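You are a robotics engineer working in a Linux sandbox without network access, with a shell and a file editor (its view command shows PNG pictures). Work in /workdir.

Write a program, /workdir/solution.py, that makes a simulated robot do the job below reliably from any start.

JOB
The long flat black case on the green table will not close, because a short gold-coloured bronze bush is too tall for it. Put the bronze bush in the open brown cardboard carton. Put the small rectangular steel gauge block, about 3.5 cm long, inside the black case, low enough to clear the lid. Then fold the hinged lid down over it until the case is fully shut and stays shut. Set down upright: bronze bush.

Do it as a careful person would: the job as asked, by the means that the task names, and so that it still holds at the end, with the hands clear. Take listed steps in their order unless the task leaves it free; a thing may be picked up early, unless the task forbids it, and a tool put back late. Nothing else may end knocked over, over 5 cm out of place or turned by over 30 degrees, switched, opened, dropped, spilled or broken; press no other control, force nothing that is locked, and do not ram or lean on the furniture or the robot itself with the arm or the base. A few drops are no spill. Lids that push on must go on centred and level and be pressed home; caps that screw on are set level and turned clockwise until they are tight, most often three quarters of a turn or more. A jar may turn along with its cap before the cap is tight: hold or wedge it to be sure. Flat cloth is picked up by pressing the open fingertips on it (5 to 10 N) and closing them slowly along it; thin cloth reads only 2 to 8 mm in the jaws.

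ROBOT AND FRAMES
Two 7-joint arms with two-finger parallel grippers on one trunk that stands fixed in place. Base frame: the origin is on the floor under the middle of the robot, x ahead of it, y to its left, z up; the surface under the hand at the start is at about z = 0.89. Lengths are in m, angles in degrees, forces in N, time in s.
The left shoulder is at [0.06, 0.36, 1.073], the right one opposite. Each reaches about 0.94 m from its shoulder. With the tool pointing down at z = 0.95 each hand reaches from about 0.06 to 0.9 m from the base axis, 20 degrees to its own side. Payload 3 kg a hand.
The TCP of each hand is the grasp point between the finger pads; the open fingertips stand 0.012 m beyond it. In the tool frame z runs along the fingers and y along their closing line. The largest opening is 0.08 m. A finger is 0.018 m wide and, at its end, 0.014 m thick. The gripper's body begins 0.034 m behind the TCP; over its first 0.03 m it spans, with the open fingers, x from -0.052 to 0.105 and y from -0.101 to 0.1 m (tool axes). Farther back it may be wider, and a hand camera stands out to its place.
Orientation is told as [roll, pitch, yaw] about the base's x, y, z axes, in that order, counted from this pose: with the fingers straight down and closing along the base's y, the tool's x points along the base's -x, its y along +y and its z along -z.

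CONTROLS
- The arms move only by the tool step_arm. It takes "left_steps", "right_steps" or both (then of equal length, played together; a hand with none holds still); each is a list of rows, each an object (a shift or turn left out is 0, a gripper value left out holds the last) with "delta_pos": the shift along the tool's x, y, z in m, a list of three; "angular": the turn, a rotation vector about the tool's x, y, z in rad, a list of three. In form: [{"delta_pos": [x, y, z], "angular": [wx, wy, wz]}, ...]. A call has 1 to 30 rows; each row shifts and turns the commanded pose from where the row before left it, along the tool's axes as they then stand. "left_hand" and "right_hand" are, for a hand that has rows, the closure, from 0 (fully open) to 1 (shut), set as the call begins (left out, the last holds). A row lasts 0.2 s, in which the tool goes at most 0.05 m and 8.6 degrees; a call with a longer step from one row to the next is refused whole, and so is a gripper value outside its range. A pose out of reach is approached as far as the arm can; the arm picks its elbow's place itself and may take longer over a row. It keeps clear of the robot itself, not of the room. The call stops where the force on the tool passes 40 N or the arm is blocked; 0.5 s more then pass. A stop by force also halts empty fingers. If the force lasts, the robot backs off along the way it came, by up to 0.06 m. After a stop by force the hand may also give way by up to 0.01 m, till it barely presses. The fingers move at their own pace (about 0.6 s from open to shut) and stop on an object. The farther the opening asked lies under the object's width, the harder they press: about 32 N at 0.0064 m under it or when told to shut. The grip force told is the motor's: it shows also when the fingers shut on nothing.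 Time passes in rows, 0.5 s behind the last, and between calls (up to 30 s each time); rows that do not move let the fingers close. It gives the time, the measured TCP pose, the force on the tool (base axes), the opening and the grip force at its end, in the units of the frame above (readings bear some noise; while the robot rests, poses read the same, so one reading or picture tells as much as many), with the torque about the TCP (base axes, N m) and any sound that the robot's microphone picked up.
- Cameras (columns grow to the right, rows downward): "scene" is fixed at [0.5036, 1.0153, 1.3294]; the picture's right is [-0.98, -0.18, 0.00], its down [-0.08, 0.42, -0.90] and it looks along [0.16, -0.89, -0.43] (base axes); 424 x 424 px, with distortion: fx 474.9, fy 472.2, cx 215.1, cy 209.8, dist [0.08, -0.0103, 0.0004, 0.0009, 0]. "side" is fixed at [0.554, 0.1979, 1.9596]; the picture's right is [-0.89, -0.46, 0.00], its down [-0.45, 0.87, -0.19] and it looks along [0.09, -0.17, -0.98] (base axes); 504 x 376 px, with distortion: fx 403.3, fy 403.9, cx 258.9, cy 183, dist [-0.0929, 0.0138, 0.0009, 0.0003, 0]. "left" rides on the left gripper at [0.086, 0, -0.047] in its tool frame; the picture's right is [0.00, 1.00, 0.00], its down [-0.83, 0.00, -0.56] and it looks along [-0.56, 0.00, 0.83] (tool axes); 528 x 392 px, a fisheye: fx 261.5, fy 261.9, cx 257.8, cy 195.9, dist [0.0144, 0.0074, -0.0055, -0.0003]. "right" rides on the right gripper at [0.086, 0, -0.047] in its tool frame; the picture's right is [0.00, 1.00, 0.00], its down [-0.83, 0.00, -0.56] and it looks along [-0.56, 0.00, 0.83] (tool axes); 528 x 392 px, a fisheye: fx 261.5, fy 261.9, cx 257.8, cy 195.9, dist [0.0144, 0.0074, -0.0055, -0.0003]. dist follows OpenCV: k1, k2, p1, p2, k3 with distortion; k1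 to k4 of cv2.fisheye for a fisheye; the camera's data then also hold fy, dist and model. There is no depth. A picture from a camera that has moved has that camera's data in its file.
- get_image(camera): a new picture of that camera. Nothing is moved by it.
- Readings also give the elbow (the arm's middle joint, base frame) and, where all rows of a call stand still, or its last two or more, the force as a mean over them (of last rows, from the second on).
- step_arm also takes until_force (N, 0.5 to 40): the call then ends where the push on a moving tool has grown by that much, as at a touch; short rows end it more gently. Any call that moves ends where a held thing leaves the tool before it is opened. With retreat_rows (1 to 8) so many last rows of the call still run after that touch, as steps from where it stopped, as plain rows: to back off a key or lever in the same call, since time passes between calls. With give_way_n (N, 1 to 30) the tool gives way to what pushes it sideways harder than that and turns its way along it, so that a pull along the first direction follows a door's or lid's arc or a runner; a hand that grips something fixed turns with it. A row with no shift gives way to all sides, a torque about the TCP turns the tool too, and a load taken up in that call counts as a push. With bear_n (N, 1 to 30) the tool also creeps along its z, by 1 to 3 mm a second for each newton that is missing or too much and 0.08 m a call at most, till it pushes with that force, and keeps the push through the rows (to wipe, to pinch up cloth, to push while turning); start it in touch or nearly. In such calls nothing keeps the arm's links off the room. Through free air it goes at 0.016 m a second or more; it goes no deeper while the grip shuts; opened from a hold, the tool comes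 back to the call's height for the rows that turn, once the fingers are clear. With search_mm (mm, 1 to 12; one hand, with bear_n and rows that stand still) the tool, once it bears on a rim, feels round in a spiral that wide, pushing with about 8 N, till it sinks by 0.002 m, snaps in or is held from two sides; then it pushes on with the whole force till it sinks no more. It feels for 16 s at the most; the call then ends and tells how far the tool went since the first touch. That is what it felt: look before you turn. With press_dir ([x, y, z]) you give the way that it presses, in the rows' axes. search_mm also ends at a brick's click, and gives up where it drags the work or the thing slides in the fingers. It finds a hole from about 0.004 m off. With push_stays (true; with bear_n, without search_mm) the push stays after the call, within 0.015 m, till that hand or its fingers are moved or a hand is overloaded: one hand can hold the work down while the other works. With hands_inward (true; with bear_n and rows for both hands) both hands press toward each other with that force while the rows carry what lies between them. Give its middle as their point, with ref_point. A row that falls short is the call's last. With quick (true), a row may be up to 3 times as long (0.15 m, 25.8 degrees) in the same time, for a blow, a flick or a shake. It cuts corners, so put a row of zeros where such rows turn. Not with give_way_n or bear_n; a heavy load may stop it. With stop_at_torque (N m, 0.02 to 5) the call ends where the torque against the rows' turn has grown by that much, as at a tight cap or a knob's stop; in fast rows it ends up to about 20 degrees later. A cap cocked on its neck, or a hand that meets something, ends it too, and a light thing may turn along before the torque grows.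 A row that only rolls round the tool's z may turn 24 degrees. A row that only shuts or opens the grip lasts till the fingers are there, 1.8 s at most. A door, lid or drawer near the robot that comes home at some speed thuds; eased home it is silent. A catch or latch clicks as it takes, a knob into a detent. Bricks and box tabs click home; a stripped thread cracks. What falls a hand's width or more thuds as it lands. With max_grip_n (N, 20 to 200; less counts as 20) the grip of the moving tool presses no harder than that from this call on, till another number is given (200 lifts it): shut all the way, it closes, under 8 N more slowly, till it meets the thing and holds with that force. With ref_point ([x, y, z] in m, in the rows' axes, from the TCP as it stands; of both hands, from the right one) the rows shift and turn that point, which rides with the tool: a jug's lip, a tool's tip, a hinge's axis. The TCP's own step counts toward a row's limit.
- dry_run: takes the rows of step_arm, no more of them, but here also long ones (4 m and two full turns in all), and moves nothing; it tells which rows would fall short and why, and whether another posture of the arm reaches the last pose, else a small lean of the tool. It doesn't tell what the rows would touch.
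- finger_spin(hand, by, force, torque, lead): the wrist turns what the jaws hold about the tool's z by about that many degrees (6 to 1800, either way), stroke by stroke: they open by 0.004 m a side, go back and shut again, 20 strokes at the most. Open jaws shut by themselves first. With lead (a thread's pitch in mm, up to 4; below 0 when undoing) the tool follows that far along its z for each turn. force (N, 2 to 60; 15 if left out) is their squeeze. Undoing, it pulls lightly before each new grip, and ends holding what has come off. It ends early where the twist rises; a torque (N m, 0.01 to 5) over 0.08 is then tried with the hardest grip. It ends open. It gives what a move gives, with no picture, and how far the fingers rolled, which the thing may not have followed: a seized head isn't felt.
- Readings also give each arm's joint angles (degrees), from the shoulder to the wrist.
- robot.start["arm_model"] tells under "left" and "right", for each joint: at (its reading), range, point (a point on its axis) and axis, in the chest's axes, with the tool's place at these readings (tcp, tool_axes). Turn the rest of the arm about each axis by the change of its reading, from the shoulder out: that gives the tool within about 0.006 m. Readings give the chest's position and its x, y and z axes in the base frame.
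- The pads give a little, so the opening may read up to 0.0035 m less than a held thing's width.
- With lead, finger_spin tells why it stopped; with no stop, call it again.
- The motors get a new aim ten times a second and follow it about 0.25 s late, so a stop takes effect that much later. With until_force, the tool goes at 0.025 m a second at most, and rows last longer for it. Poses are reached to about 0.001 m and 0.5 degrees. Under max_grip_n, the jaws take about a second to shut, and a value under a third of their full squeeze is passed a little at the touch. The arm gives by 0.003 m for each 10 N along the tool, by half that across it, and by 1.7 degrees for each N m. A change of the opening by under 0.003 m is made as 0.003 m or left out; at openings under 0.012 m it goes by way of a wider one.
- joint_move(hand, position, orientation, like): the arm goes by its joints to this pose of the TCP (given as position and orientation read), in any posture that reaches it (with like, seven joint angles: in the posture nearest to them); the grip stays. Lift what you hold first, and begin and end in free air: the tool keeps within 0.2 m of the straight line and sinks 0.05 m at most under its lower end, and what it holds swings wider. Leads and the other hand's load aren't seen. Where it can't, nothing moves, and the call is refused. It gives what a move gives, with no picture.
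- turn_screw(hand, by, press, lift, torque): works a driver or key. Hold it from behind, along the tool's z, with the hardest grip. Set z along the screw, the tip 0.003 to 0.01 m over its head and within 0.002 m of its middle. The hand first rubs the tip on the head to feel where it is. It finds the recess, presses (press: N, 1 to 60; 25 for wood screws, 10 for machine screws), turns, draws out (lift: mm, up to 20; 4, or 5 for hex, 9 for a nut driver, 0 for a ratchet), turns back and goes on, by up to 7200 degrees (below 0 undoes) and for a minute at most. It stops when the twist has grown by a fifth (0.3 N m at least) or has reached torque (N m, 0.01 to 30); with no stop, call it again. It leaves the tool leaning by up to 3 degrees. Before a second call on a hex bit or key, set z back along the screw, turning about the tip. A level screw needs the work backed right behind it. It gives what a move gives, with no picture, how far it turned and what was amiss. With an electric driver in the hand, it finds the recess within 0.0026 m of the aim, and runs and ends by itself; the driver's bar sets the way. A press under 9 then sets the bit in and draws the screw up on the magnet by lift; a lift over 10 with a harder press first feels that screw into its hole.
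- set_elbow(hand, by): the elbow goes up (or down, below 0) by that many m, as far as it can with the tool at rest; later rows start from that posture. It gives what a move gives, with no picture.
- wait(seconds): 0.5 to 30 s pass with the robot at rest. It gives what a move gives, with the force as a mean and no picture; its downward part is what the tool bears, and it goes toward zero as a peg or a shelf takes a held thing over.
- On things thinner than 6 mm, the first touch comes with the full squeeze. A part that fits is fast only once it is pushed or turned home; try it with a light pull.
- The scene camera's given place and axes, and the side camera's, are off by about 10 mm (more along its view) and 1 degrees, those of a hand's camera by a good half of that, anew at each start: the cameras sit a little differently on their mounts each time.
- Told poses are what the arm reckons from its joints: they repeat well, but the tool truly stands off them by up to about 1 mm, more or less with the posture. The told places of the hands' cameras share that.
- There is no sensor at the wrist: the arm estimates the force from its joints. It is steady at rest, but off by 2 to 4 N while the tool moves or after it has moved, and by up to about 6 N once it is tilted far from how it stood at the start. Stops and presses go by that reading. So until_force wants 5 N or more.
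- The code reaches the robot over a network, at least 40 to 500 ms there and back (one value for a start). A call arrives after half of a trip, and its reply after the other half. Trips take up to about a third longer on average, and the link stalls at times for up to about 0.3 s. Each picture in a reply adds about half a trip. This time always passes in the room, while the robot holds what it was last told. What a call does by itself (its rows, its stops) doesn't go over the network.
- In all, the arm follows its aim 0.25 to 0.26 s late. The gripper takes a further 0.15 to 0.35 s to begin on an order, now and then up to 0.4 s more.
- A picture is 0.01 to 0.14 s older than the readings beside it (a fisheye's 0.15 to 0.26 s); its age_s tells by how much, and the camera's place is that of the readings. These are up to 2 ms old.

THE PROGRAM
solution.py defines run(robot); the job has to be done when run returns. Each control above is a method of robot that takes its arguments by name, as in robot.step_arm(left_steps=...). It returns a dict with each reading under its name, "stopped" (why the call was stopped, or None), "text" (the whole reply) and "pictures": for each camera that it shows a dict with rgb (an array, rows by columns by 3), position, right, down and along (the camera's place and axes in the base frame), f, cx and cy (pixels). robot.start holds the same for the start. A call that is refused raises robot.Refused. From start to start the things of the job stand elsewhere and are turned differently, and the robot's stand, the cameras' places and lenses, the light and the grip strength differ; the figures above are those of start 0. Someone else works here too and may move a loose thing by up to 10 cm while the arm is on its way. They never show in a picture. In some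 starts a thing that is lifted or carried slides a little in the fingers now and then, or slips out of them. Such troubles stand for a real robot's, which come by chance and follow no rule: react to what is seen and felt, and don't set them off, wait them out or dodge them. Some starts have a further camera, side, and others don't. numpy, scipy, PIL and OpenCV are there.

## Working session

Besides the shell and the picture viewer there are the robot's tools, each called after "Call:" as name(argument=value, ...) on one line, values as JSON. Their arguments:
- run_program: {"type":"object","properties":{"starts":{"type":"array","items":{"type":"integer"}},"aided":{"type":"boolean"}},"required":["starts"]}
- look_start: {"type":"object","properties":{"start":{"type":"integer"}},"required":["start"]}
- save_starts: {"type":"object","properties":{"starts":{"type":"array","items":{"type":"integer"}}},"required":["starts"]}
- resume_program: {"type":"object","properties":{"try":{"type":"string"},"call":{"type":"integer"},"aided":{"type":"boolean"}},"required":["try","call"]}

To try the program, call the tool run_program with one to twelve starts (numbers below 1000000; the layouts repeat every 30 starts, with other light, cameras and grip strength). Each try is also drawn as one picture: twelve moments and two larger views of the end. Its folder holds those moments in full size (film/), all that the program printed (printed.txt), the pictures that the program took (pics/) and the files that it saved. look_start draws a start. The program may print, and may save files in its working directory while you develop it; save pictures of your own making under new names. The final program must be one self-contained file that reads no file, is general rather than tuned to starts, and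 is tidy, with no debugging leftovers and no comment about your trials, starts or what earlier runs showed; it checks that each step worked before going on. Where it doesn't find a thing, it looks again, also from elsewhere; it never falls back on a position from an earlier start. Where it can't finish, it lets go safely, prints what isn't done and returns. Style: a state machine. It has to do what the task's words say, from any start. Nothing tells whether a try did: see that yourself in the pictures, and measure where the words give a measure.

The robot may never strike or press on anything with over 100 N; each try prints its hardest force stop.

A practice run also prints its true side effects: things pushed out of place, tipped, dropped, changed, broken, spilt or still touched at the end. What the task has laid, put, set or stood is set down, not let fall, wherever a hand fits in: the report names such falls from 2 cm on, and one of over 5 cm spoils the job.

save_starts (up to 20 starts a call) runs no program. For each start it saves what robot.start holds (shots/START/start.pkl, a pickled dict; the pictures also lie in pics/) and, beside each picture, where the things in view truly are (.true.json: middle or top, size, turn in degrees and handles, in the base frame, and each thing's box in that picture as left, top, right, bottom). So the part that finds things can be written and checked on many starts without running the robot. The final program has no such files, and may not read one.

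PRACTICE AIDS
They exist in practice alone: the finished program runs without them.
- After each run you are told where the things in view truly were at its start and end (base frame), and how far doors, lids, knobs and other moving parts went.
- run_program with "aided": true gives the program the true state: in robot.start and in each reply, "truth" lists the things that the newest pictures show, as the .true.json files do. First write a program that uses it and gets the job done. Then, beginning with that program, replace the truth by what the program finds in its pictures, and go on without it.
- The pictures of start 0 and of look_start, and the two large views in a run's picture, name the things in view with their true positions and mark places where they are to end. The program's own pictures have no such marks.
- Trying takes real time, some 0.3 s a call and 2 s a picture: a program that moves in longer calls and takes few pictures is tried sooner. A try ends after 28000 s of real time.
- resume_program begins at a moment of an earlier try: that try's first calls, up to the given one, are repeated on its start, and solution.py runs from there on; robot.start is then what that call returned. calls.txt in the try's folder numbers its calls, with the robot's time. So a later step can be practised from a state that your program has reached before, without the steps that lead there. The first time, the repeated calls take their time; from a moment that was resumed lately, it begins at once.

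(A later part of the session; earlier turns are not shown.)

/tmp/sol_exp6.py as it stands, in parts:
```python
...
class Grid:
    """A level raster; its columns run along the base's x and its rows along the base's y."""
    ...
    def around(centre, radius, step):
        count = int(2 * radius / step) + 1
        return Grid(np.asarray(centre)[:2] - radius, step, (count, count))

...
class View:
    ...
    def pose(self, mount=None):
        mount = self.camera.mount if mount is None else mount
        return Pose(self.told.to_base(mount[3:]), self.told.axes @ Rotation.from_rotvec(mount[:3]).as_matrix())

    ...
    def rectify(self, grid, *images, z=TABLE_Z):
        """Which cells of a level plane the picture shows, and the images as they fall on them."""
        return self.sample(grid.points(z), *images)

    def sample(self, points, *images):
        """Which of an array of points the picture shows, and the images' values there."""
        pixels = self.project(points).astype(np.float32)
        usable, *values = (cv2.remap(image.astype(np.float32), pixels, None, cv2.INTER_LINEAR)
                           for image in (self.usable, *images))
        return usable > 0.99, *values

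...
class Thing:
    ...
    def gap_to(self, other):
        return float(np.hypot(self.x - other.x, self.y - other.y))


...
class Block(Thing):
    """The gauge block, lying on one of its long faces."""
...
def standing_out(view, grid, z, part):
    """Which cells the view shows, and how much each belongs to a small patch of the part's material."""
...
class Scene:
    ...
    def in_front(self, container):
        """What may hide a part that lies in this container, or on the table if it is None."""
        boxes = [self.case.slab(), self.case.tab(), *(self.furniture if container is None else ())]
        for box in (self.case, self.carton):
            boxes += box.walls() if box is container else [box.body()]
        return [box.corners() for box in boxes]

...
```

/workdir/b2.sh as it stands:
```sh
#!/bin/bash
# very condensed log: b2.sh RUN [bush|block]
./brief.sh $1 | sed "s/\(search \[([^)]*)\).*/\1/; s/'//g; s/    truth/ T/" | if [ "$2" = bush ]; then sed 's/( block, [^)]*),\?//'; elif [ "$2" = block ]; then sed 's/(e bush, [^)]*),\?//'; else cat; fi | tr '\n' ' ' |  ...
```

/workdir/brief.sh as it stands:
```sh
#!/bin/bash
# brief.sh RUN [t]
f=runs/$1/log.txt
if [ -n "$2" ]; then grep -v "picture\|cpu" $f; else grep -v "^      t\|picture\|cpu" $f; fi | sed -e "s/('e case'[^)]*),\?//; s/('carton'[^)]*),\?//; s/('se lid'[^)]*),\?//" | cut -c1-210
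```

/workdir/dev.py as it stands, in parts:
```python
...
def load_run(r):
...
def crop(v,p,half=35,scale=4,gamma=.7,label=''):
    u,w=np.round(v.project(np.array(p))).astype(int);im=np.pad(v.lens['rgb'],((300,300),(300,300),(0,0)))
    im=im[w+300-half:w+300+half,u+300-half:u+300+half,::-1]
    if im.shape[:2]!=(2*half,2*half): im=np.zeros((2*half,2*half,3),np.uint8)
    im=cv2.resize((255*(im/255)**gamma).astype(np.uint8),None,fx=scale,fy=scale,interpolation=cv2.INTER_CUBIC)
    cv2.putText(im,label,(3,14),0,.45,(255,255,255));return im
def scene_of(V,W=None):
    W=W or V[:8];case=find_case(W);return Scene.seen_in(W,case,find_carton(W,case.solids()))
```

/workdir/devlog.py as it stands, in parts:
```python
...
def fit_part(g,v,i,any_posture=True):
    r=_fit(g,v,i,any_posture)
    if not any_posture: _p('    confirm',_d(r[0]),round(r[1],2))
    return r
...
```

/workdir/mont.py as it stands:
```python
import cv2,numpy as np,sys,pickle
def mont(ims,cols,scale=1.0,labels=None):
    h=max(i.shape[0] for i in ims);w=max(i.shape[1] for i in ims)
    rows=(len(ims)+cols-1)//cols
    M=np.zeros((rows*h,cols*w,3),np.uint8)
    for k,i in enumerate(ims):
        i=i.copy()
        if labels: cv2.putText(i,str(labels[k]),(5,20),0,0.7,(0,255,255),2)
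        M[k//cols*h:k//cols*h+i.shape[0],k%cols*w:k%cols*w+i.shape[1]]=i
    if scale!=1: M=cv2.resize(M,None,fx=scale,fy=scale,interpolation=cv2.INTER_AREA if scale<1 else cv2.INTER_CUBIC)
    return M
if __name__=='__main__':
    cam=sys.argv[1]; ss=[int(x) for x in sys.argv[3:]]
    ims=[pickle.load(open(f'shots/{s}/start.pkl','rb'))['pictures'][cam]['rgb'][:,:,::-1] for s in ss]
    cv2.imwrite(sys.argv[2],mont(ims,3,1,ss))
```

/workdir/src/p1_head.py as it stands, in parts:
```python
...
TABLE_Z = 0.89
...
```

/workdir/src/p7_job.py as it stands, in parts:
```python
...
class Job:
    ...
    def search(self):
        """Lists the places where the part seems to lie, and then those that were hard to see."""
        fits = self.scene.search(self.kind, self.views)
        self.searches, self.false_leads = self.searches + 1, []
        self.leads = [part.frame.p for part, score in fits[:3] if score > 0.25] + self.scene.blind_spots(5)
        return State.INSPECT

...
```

```bash
cd /workdir; wc -l src/*.py solution.py | tail -2; grep -c FellShort solution.py; ./b2.sh 023_start102 block | sed -n '1,200p' | awk '/SEARCH|GRASP|CARRY|SURVEY/ || NR<22' | cut -c1-230 | head -40
```

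```text
  1882 solution.py
  3711 total
3

SURVEY [(Block[0.9237, 0.0304, 110.0, 0.89, 0.014], 0.77)  T [ ( block, [0.924, 0.032, 0.897], -160.0, 0), ] SEARCH [(Bush[0.659, -0.0153, 25.0, 0.894, 1.0, 0.0], 0.87) 
INSPECT [(Bush[0.6586, -0.0153, 11.25, 0.894, 1.0, 0.0], 0.93) T [ ( block, [0.924, 0.032, 0.897], -160.0, 0), ] PLAN 
GRASP grip left [ 0.6586 -0.0153 0.92 ] closing 20 lean 0->0 open 0.047 skew 0 cost 0.56 direct True confirm Bush[0.6601, -0.0156, 88.7428, 0.894, 1.0, 1.0] 0.94 !! (the jaws have not got the bronze bush) RECOVER 
INSPECT [(Bush[0.5927, 0.0059, 22.5, 0.894, 1.0, 0.0], 0.93) T [ ( block, [0.924, 0.032, 0.897], -160.0, 0), ] 
INSPECT [(Bush[0.5931, 0.0059, 10.0, 0.894, 1.0, 0.0], 0.92) T [ ( block, [0.924, 0.032, 0.897], -160.0, 0), ] PLAN 
GRASP grip left [0.5931 0.0019 0.9134] closing 0 lean -10->-10 open 0.047 skew 0 cost 0.71 direct True confirm Bush[0.5935, 0.0047, 110.6313, 0.894, 1.0, 1.0] 0.92 CARRY SET_DOWN 
INSPECT [(Bush[0.5935, 0.3164, 10.0, 0.893, 1.0, 0.0], 0.87) T [ ( block, [0.924, 0.032, 0.897], -160.0, 0), ] SEARCH [(Block[0.9237, 0.0304, 110.0, 0.89, 0.014], 0.77) 
INSPECT [(Block[0.923, 0.0319, 110.0, 0.89, 0.014], 0.83) T [ ( block, [0.924, 0.032, 0.897], -160.0, 0), ] PLAN 
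GRASP grip left [0.919 0.0319 0.9068] closing -91 lean -47->-47 open 0.058 skew 0 cost 5.69 direct False confirm Block[0.9234, 0.0323, 110.0, 0.89, 0.014] 0.82 CARRY !! (the part has slipped out of the fingers) RECOVER 
INSPECT [(Block[0.915, -0.0368, 150.0, 0.89, 0.014], 0.2) T [ ( block, [0.858, -0.061, 0.895], 67.0, 90), ] 
INSPECT [(Block[0.7946, -0.0121, 25.0, 0.89, 0.014], 0.46) T [ ( block, [0.858, -0.061, 0.895], 67.0, 90), ] 
INSPECT [(Block[0.6967, -0.0519, 0.0, 0.894, 0.014], 0.28) T [ ( block, [0.858, -0.061, 0.895], 67.0, 90), ] 
INSPECT T [ ( block, [0.858, -0.061, 0.895], 67.0, 90), ] 
SURVEY [(Block[0.7119, -0.3705, 106.25, 0.89, 0.014], 0.47)  T [ ( block, [0.858, -0.061, 0.895], 67.0, 90), ] SEARCH [(Block[0.7119, -0.3705, 106.25, 0.89, 0.014], 0.47) 
INSPECT [(Block[0.6723, -0.384, 35.0, 0.89, 0.009], 0.33) T [ ( block, [0.858, -0.061, 0.895], 67.0, 90), ] 
INSPECT [(Block[0.9263, -0.1248, 146.25, 0.89, 0.014], 0.28) T [ ( block, [0.858, -0.061, 0.895], 67.0, 90), ] 
INSPECT [(Block[0.6746, -0.3875, 40.0, 0.89, 0.009], 0.32) T [ ( block, [0.858, -0.061, 0.895], 67.0, 90), ] 
INSPECT [(Block[0.8743, -0.5292, 2.5, 0.89, 0.014], 0.37) T [ ( block, [0.858, -0.061, 0.895], 67.0, 90), ] 
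INSPECT [(Block[0.8688, 0.6665, 197.5, 0.89, 0.014], 0.25) T [ ( block, [0.858, -0.061, 0.895], 67.0, 90), ] 
INSPECT [(Block[0.7196, -0.3864, 103.75, 0.89, 0.014], 0.36) T [ ( block, [0.858, -0.061, 0.895], 67.0, 90), ] 
SURVEY [(Block[0.6699, 0.6615, 45.0, 0.89, 0.014], 0.38)  T [ ( block, [0.858, -0.061, 0.895], 67.0, 90), ] SEARCH [(Block[0.6699, 0.6615, 45.0, 0.89, 0.014], 0.38) 
SURVEY [(Block[0.7145, -0.3803, 103.75, 0.89, 0.014], 0.43)  T [ ( block, [0.858, -0.061, 0.895], 67.0, 90), ] SEARCH [(Block[0.7145, -0.3803, 103.75, 0.89, 0.014], 0.43) 
SURVEY [(Block[0.7145, -0.3803, 103.75, 0.89, 0.014], 0.42)  T [ ( block, [0.858, -0.061, 0.895], 67.0, 90), ] SEARCH [(Block[0.7145, -0.3803, 103.75, 0.89, 0.014], 0.42) 
SURVEY [(Block[0.7145, -0.3802, 103.75, 0.89, 0.014], 0.42)  T [ ( block, [0.858, -0.061, 0.895], 67.0, 90), ] SEARCH [(Block[0.7145, -0.3802, 103.75, 0.89, 0.014], 0.42) 
SURVEY [(Block[0.7145, -0.3806, 105.0, 0.89, 0.014], 0.42)  T [ ( block, [0.858, -0.061, 0.895], 67.0, 90), ] SEARCH [(Block[0.7145, -0.3806, 105.0, 0.89, 0.014], 0.42) 
SURVEY [(Block[0.7145, -0.3803, 103.75, 0.89, 0.014], 0.43)  T [ ( block, [0.858, -0.061, 0.895], 67.0, 90), ] SEARCH [(Block[0.7145, -0.3803, 103.75, 0.89, 0.014], 0.43) 
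SURVEY [(Block[0.7145, -0.3802, 103.75, 0.89, 0.014], 0.42)  T [ ( block, [0.858, -0.061, 0.895], 67.0, 90), ] SEARCH [(Block[0.7145, -0.3802, 103.75, 0.89, 0.014], 0.42) 
```

```bash
cd /workdir; ./b2.sh 023_start93 block | awk '/SEARCH|GRASP|CARRY|SURVEY|PLAN/ || NR<16' | cut -c1-250 | tail -32; echo; ./b2.sh 023_start108 block | tail -5
```

```text
SURVEY [(Block[0.902, 0.1136, 120.0, 0.89, 0.014], 0.83)  T [ ( block, [0.902, 0.113, 0.897], 27.0, 0), ] SEARCH [(Bush[0.66, -0.0167, 15.0, 0.894, 1.0, 0.0], 0.83) 
INSPECT [(Bush[0.6589, -0.0152, 17.5, 0.894, 1.0, 0.0], 0.93) T [ ( block, [0.902, 0.113, 0.897], 27.0, 0), ] PLAN 
GRASP grip left [ 0.6589 -0.0152 0.92 ] closing 20 lean 0->0 open 0.047 skew 0 cost 0.56 direct True confirm Bush[0.6589, -0.0152, 85.313, 0.894, 1.0, 1.0] 0.0 !! (the bronze bush is no longer where it was) RECOVER 
INSPECT [(Bush[0.6125, 0.0111, 12.5, 0.894, 1.0, 0.0], 0.93) T [ ( block, [0.902, 0.113, 0.897], 27.0, 0), ] 
INSPECT [(Bush[0.6125, 0.0111, 3.75, 0.894, 1.0, 0.0], 0.91) T [ ( block, [0.902, 0.113, 0.897], 27.0, 0), ] PLAN 
GRASP grip left [0.6125 0.0071 0.9214] closing 0 lean -10->-10 open 0.047 skew 0 cost 1.27 direct True confirm Bush[0.6129, 0.0111, 133.0331, 0.894, 1.0, 1.0] 0.91 CARRY !! (the part has slipped out of the fingers) RECOVER 
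INSPECT [(Bush[0.6857, 0.1029, 3.75, 0.89, 1.0, 0.0], 0.69) T [ ( block, [0.902, 0.113, 0.897], 27.0, 0), ] 
INSPECT [(Bush[0.6857, 0.1029, 1.25, 0.89, 1.0, 0.0], 0.84) T [ ( block, [0.902, 0.113, 0.897], 27.0, 0), ] TELL_ENDS PLAN 
GRASP grip left [0.6857 0.1029 0.9094] closing 0 lean -10->-10 open 0.047 skew 0 cost 0.11 direct True confirm Bush[0.6857, 0.1029, 181.4661, 0.89, 1.0, 1.0] 0.74 CARRY !! (the part has slipped out of the fingers) RECOVER 
INSPECT [(Bush[0.6604, 0.1551, 13.75, 0.89, 1.0, 0.0], 0.77) T [ ( block, [0.902, 0.113, 0.897], 27.0, 0), ] 
INSPECT [(Bush[0.66, 0.1554, 12.5, 0.89, 1.0, 0.0], 0.83) T [ ( block, [0.902, 0.113, 0.897], 27.0, 0), ] TELL_ENDS PLAN 
GRASP grip left [0.66 0.1554 0.9094] closing 0 lean -10->-10 open 0.047 skew 0 cost 0.11 direct True confirm Bush[0.6604, 0.1562, 157.5716, 0.89, 1.0, 1.0] 0.69 CARRY SET_DOWN 
INSPECT [(Bush[0.5974, 0.4707, 10.0, 0.893, 1.0, 0.0], 0.89) T [ ( block, [0.902, 0.113, 0.897], 27.0, 0), ] SEARCH [(Block[0.902, 0.1136, 120.0, 0.89, 0.014], 0.83) 
INSPECT [(Block[0.902, 0.1133, 118.75, 0.89, 0.014], 0.84) T [ ( block, [0.902, 0.113, 0.897], 27.0, 0), ] PLAN 
GRASP grip left [0.8982 0.1203 0.9069] closing -103 lean -44->-44 open 0.066 skew 48 cost 5.16 direct True confirm Block[0.902, 0.1133, 118.75, 0.89, 0.014] 0.83 CARRY !! (the part has slipped out of the fingers) RECOVER 
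SURVEY [(Block[0.4569, -0.4121, 0.0, 0.89, 0.014], 0.51)  T [ ( block, [0.738, 0.055, 0.907], -119.0, 90), ] SEARCH [(Block[0.4569, -0.4121, 0.0, 0.89, 0.014], 0.51) 
SURVEY [(Block[0.7685, -0.069, 77.5, 0.89, 0.014], 0.36)  T [ ( block, [0.738, 0.055, 0.907], -119.0, 90), ] SEARCH [(Block[0.7685, -0.069, 77.5, 0.89, 0.014], 0.36) 
SURVEY [(Block[0.7745, -0.0716, 32.5, 0.89, 0.014], 0.41)  T [ ( block, [0.738, 0.055, 0.907], -119.0, 90), ] SEARCH [(Block[0.7745, -0.0716, 32.5, 0.89, 0.014], 0.41) 
INSPECT [(Block[0.7637, -0.072, 131.25, 0.89, 0.014], 0.45) T [ ( block, [0.738, 0.055, 0.907], -119.0, 90), ] PLAN SWING_LID T [ ( block, [0.738, 0.055, 0.907], -119.0, 90), ] 
SURVEY [(Block[0.4569, -0.411, -1.25, 0.89, 0.014], 0.53)  T [ ( block, [0.738, 0.055, 0.907], -119.0, 90), ] SEARCH [(Block[0.4569, -0.411, -1.25, 0.89, 0.014], 0.53) 
SURVEY [(Block[0.7539, 0.0364, 112.5, 0.89, 0.014], 0.42)  T [ ( block, [0.738, 0.055, 0.907], -119.0, 90), ] SEARCH [(Block[0.7539, 0.0364, 112.5, 0.89, 0.014], 0.42) 
SURVEY [(Block[0.716, -0.381, 103.75, 0.89, 0.014], 0.37)  T [ ( block, [0.738, 0.055, 0.907], -119.0, 90), ] SEARCH [(Block[0.716, -0.381, 103.75, 0.89, 0.014], 0.37) 
INSPECT [(Block[0.5243, -0.0272, 70.0, 0.894, 0.014], 0.54) T [ ( block, [0.738, 0.055, 0.907], -119.0, 90), ] PLAN SHUT_LID CHECK_LID T [ ( block, [0.738, 0.055, 0.907], -119.0, 90), ] END 

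INSPECT [(Bush[0.6059, -0.0635, 1.25, 0.894, 1.0, 0.0], 0.93) T [ ( block, [0.899, 0.025, 0.897], -140.0, 0), ] PLAN 
GRASP grip left [ 0.6059 -0.0635 0.9138] closing 30 lean 14->14 open 0.047 skew 0 cost 0.22 direct True confirm Bush[0.6059, -0.0639, 96.2202, 0.894, 1.0, 1.0] 0.94 CARRY SET_DOWN 
INSPECT [(Bush[0.6684, 0.1774, 41.25, 0.893, 1.0, 0.0], 0.9) T [ ( block, [0.899, 0.025, 0.897], -140.0, 0), ] SEARCH [(Block[0.9001, 0.027, 132.5, 0.89, 0.014], 0.87) 
INSPECT [(Block[0.8996, 0.0263, 130.0, 0.89, 0.014], 0.88) T [ ( block, [0.899, 0.025, 0.897], -140.0, 0), ] PLAN END 
```

```bash
cd /workdir; cat show.py; cat > t_see.py <<'EOF'
from dev import *
def best_views(r,p,step=1,n=8,after=0):
    V,D=load_run(r);c=[]
    for i,d in enumerate(D['views']):
        t=d['truth'].get('gauge block')
        if i>=after and t and np.linalg.norm(np.array(t['centre'][:2])-p[:2])<0.005:
            eye=np.array(d['pic']['position']);c.append((np.linalg.norm(eye-p),i))
    out=[]
    for dist,i in sorted(c):
        if V[i].sample(np.array([[p]]))[0].all() and all(np.linalg.norm(V[i].pose().p-V[k].pose().p)>0.03 for _,k in out): out.append((dist,i))
        if len(out)==n: break
    return V,out
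if __name__=='__main__':
    rows=[]
    for r,p in (('023_start102',(0.858,-0.061,0.899)),('023_start93',(0.738,0.055,0.91))):
        V,o=best_views(r,np.array(p));print(r,o)
        rows.append(np.hstack([crop(V[i],p,40,3,.8,'%d %.2f'%(i,d)) for d,i in o]))
    cv2.imwrite('/tmp/a.png',np.vstack(rows))
EOF
python3 t_see.py
```

```text
import sys,re;sys.path.insert(0,'/workdir')
from dev import *
# show.py RUN x y half pics...
V,D=load_run(sys.argv[1]);p=(float(sys.argv[2]),float(sys.argv[3]),0.905);h=int(sys.argv[4])
ims=[crop(V[int(i)],p,h,190/h,label=i) for i in sys.argv[5:]]
while len(ims)%4 and len(ims)>4: ims.append(ims[0]*0)
cv2.imwrite('/tmp/a.png',np.vstack([np.hstack(ims[k:k+4]) for k in range(0,len(ims),4)]))
023_start102 [(np.float64(0.19951283166753958), 24), (np.float64(0.20245169794299087), 73), (np.float64(0.21033756202827875), 22), (np.float64(0.2138325045450293), 23), (np.float64(0.234541297003321), 36), (np.float64(0.2901502714112121), 257), (np.float64(0.3197058335407722), 184), (np.float64(0.3929293829684922), 153)]
023_start93 [(np.float64(0.15872725033843432), 155), (np.float64(0.16218760741807622), 78), (np.float64(0.16396456934350176), 37), (np.float64(0.16434761939255457), 36), (np.float64(0.16813533239625755), 79), (np.float64(0.17865391123622235), 39), (np.float64(0.21719873388212918), 161), (np.float64(0.22707357838374762), 126)]
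```

View /tmp/a.png

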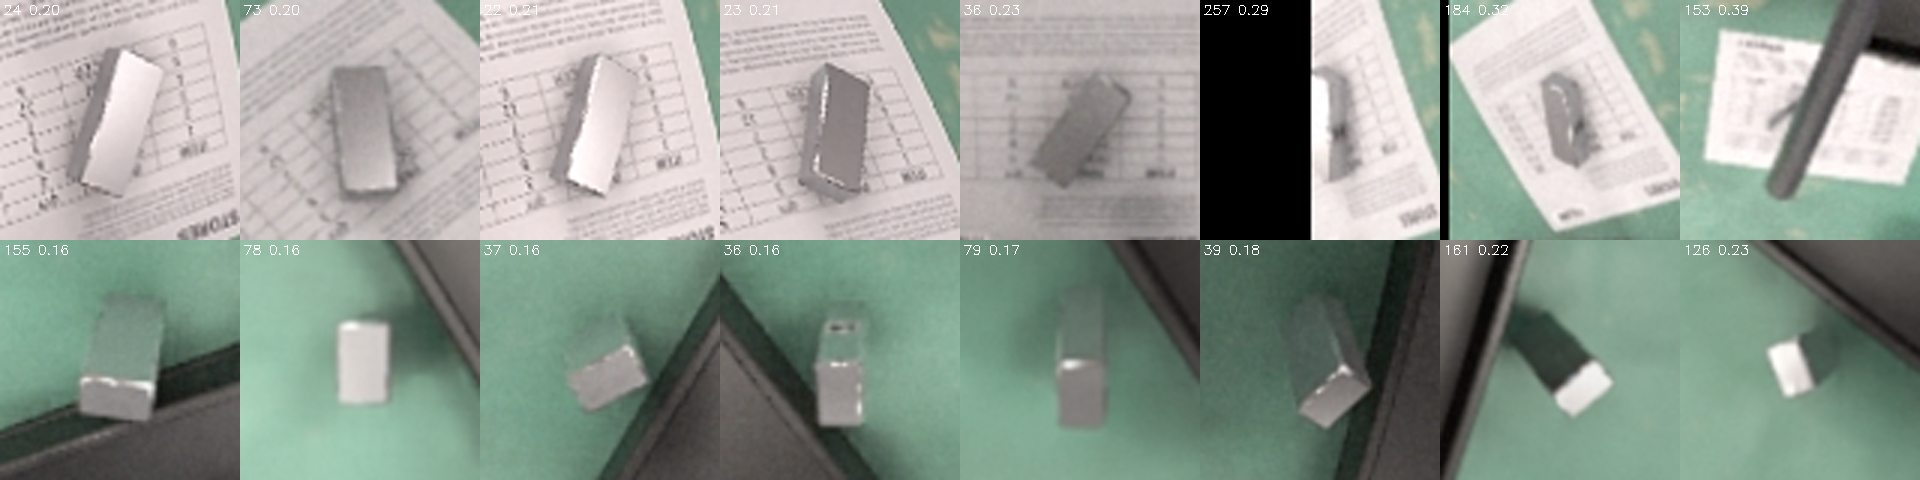

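```bash
cd /workdir; cat > t_paper.py <<'EOF'
from dev import *
V,D=load_run('023_start102');S=scene_of(V);p=np.array((0.858,-0.061,0.89));b=Block(0.858,-0.061,157,TABLE_Z,0.009)
g=Grid.around(p,0.065,0.001);rows=[[],[]]
for i in (22,23,24,25,36,73,184):
    v=V[i];seen,sh=standing_out(v,g,0.899,b);im=np.dstack(v.rectify(g,*[v.lens['rgb'][...,k] for k in (2,1,0)],z=0.899)[1:]).astype(np.uint8)
    rows[0].append(im);rows[1].append(np.dstack([(sh*255).astype(np.uint8)]*3));f=fit_part(b,[v],S.in_front(None));print(i,D['views'][i]['state'],round(f[1],2),round(f[0].gap_to(b),4),np.ptp(v.lens['rgb']))
cv2.imwrite('/tmp/a.png',cv2.resize(np.vstack([np.hstack(r) for r in rows]),None,fx=2,fy=2))
print([(round(q.x,3),round(q.y,3),round(s,2)) for q,s in S.search(Block,V[22:24],np.array([0.88,0.035,0.89]))])
EOF
python3 t_paper.py; cat t_scores.py | head -30; cat t_insp.py | head -30
```

```text
22 inspect 0.17 0.006 255
23 inspect 0.25 0.0011 255
24 inspect 0.16 0.0105 255
25 inspect 0.2 0.0041 255
36 inspect 0.03 0.0026 252
73 inspect 0.05 0.0056 241
184 inspect 0.08 0.0091 255
[(np.float64(0.925), np.float64(-0.101), 0.29), (np.float64(0.784), np.float64(-0.041), -1.0), (np.float64(0.744), np.float64(-0.043), -1.0), (np.float64(0.802), np.float64(-0.005), -1.0)]
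import glob,re,sys,numpy as np
T={'Bush':[],'Block':[]};F={'Bush':[],'Block':[]};C={'Bush':[],'Block':[]}
for f in sorted(glob.glob('runs/0*/log.txt')):
    if f<'runs/'+sys.argv[1]: continue
    st=None;fits=None
    for l in open(f):
        m=re.match(r'([A-Z_]+) step',l)
        if m: st=m[1];fits=None
        if l.startswith('    search'): fits=re.findall(r"'(\w+)\[([-\d.]+), ([-\d.]+),.*?\]', ([-\d.]+)",l)
        if l.startswith('    confirm'):
            m=re.match(r'\s+confirm (\w+)\[.*\] ([-\d.]+)',l);C[m[1]].append(float(m[2]))
        if l.startswith('    truth') and st=='INSPECT' and fits:
            t={k:np.array(eval(v))[:2] for k,v in re.findall(r"'(e bush| block)', (\[.*?\])",l)}
            hit=False
            for k,x,y,s in fits:
                tt=t.get('e bush' if k=='Bush' else ' block')
                if tt is None: continue
                d=np.hypot(float(x)-tt[0],float(y)-tt[1])
                if d<0.012:
                    if not hit: T[k].append((float(s),f[5:-8],round(d*1e3,1)))
                    hit=True
                else: F[k].append((float(s),f[5:-8],x,y))
for k in T:
    print(k,'true',len(T[k]),sorted(T[k])[:10]);print('  worst err',sorted(T[k],key=lambda t:-t[2])[:5]);print('  false',sorted(F[k])[::-1][:12]);print('  confirm',sorted(c for c in C[k] if c!=0)[:25])
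from t_all import *
import re
def work(r):
    J=job(r);V,D=load_run(r);out=[];st=None;pics=[]
    for l in open(f'runs/{r}/log.txt'):
        m=re.match(r'([A-Z_]+) step (\d)',l)
        if m: st,step,pics,fits=m[1],int(m[2]),[],None
        if l.startswith('    picture'): pics.append(int(l.split()[1]))
        if l.startswith('    search') and st=='INSPECT' and pics:
            W=[V[i] for i in pics];t=W[-1].truth.get(('bronze bush','gauge block')[step])
            if t is None: continue
            t=np.array(t.get('now',t['centre']));eye=W[0].pose()
            lead=np.array([*t[:2],TABLE_Z])
            if max(np.linalg.norm(np.cross(unit(t-w.pose().p),w.pose().axes[:,2])) for w in W)>0.62 or np.linalg.norm(eye.p[:2]-t[:2])>0.16: continue
            fits=J.scene.search((Bush,Block)[step],W,lead)
            tr=[s for p,s in fits if np.hypot(p.x-t[0],p.y-t[1])<0.012];fa=[(round(s,2),round(p.x,3),round(p.y,3),round(float(np.hypot(p.x-t[0],p.y-t[1])),2)) for p,s in fits if np.hypot(p.x-t[0],p.y-t[1])>=0.012]
            out.append((2 if step==0 and J.scene.carton.depth_inside(t)>0 else step,r,pics[0],round(max(tr,default=-1),2),max(fa,default=(0,))))
    return out
if __name__=='__main__':
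    R=[r.split('/')[1] for r in sorted(glob.glob('runs/0*/data.pkl')) if r>='runs/'+sys.argv[1]]
    O=sum(mp.Pool().map(work,R,1),[])
    for step in (0,1,2):
        o=[x for x in O if x[0]==step];print(step,len(o))
        print(' true',[(x[3],x[1],x[2]) for x in sorted(o,key=lambda x:x[3])[:8]])
        print(' false',[(*x[4],x[1],x[2]) for x in sorted(o,key=lambda x:-x[4][0])[:8]])
```

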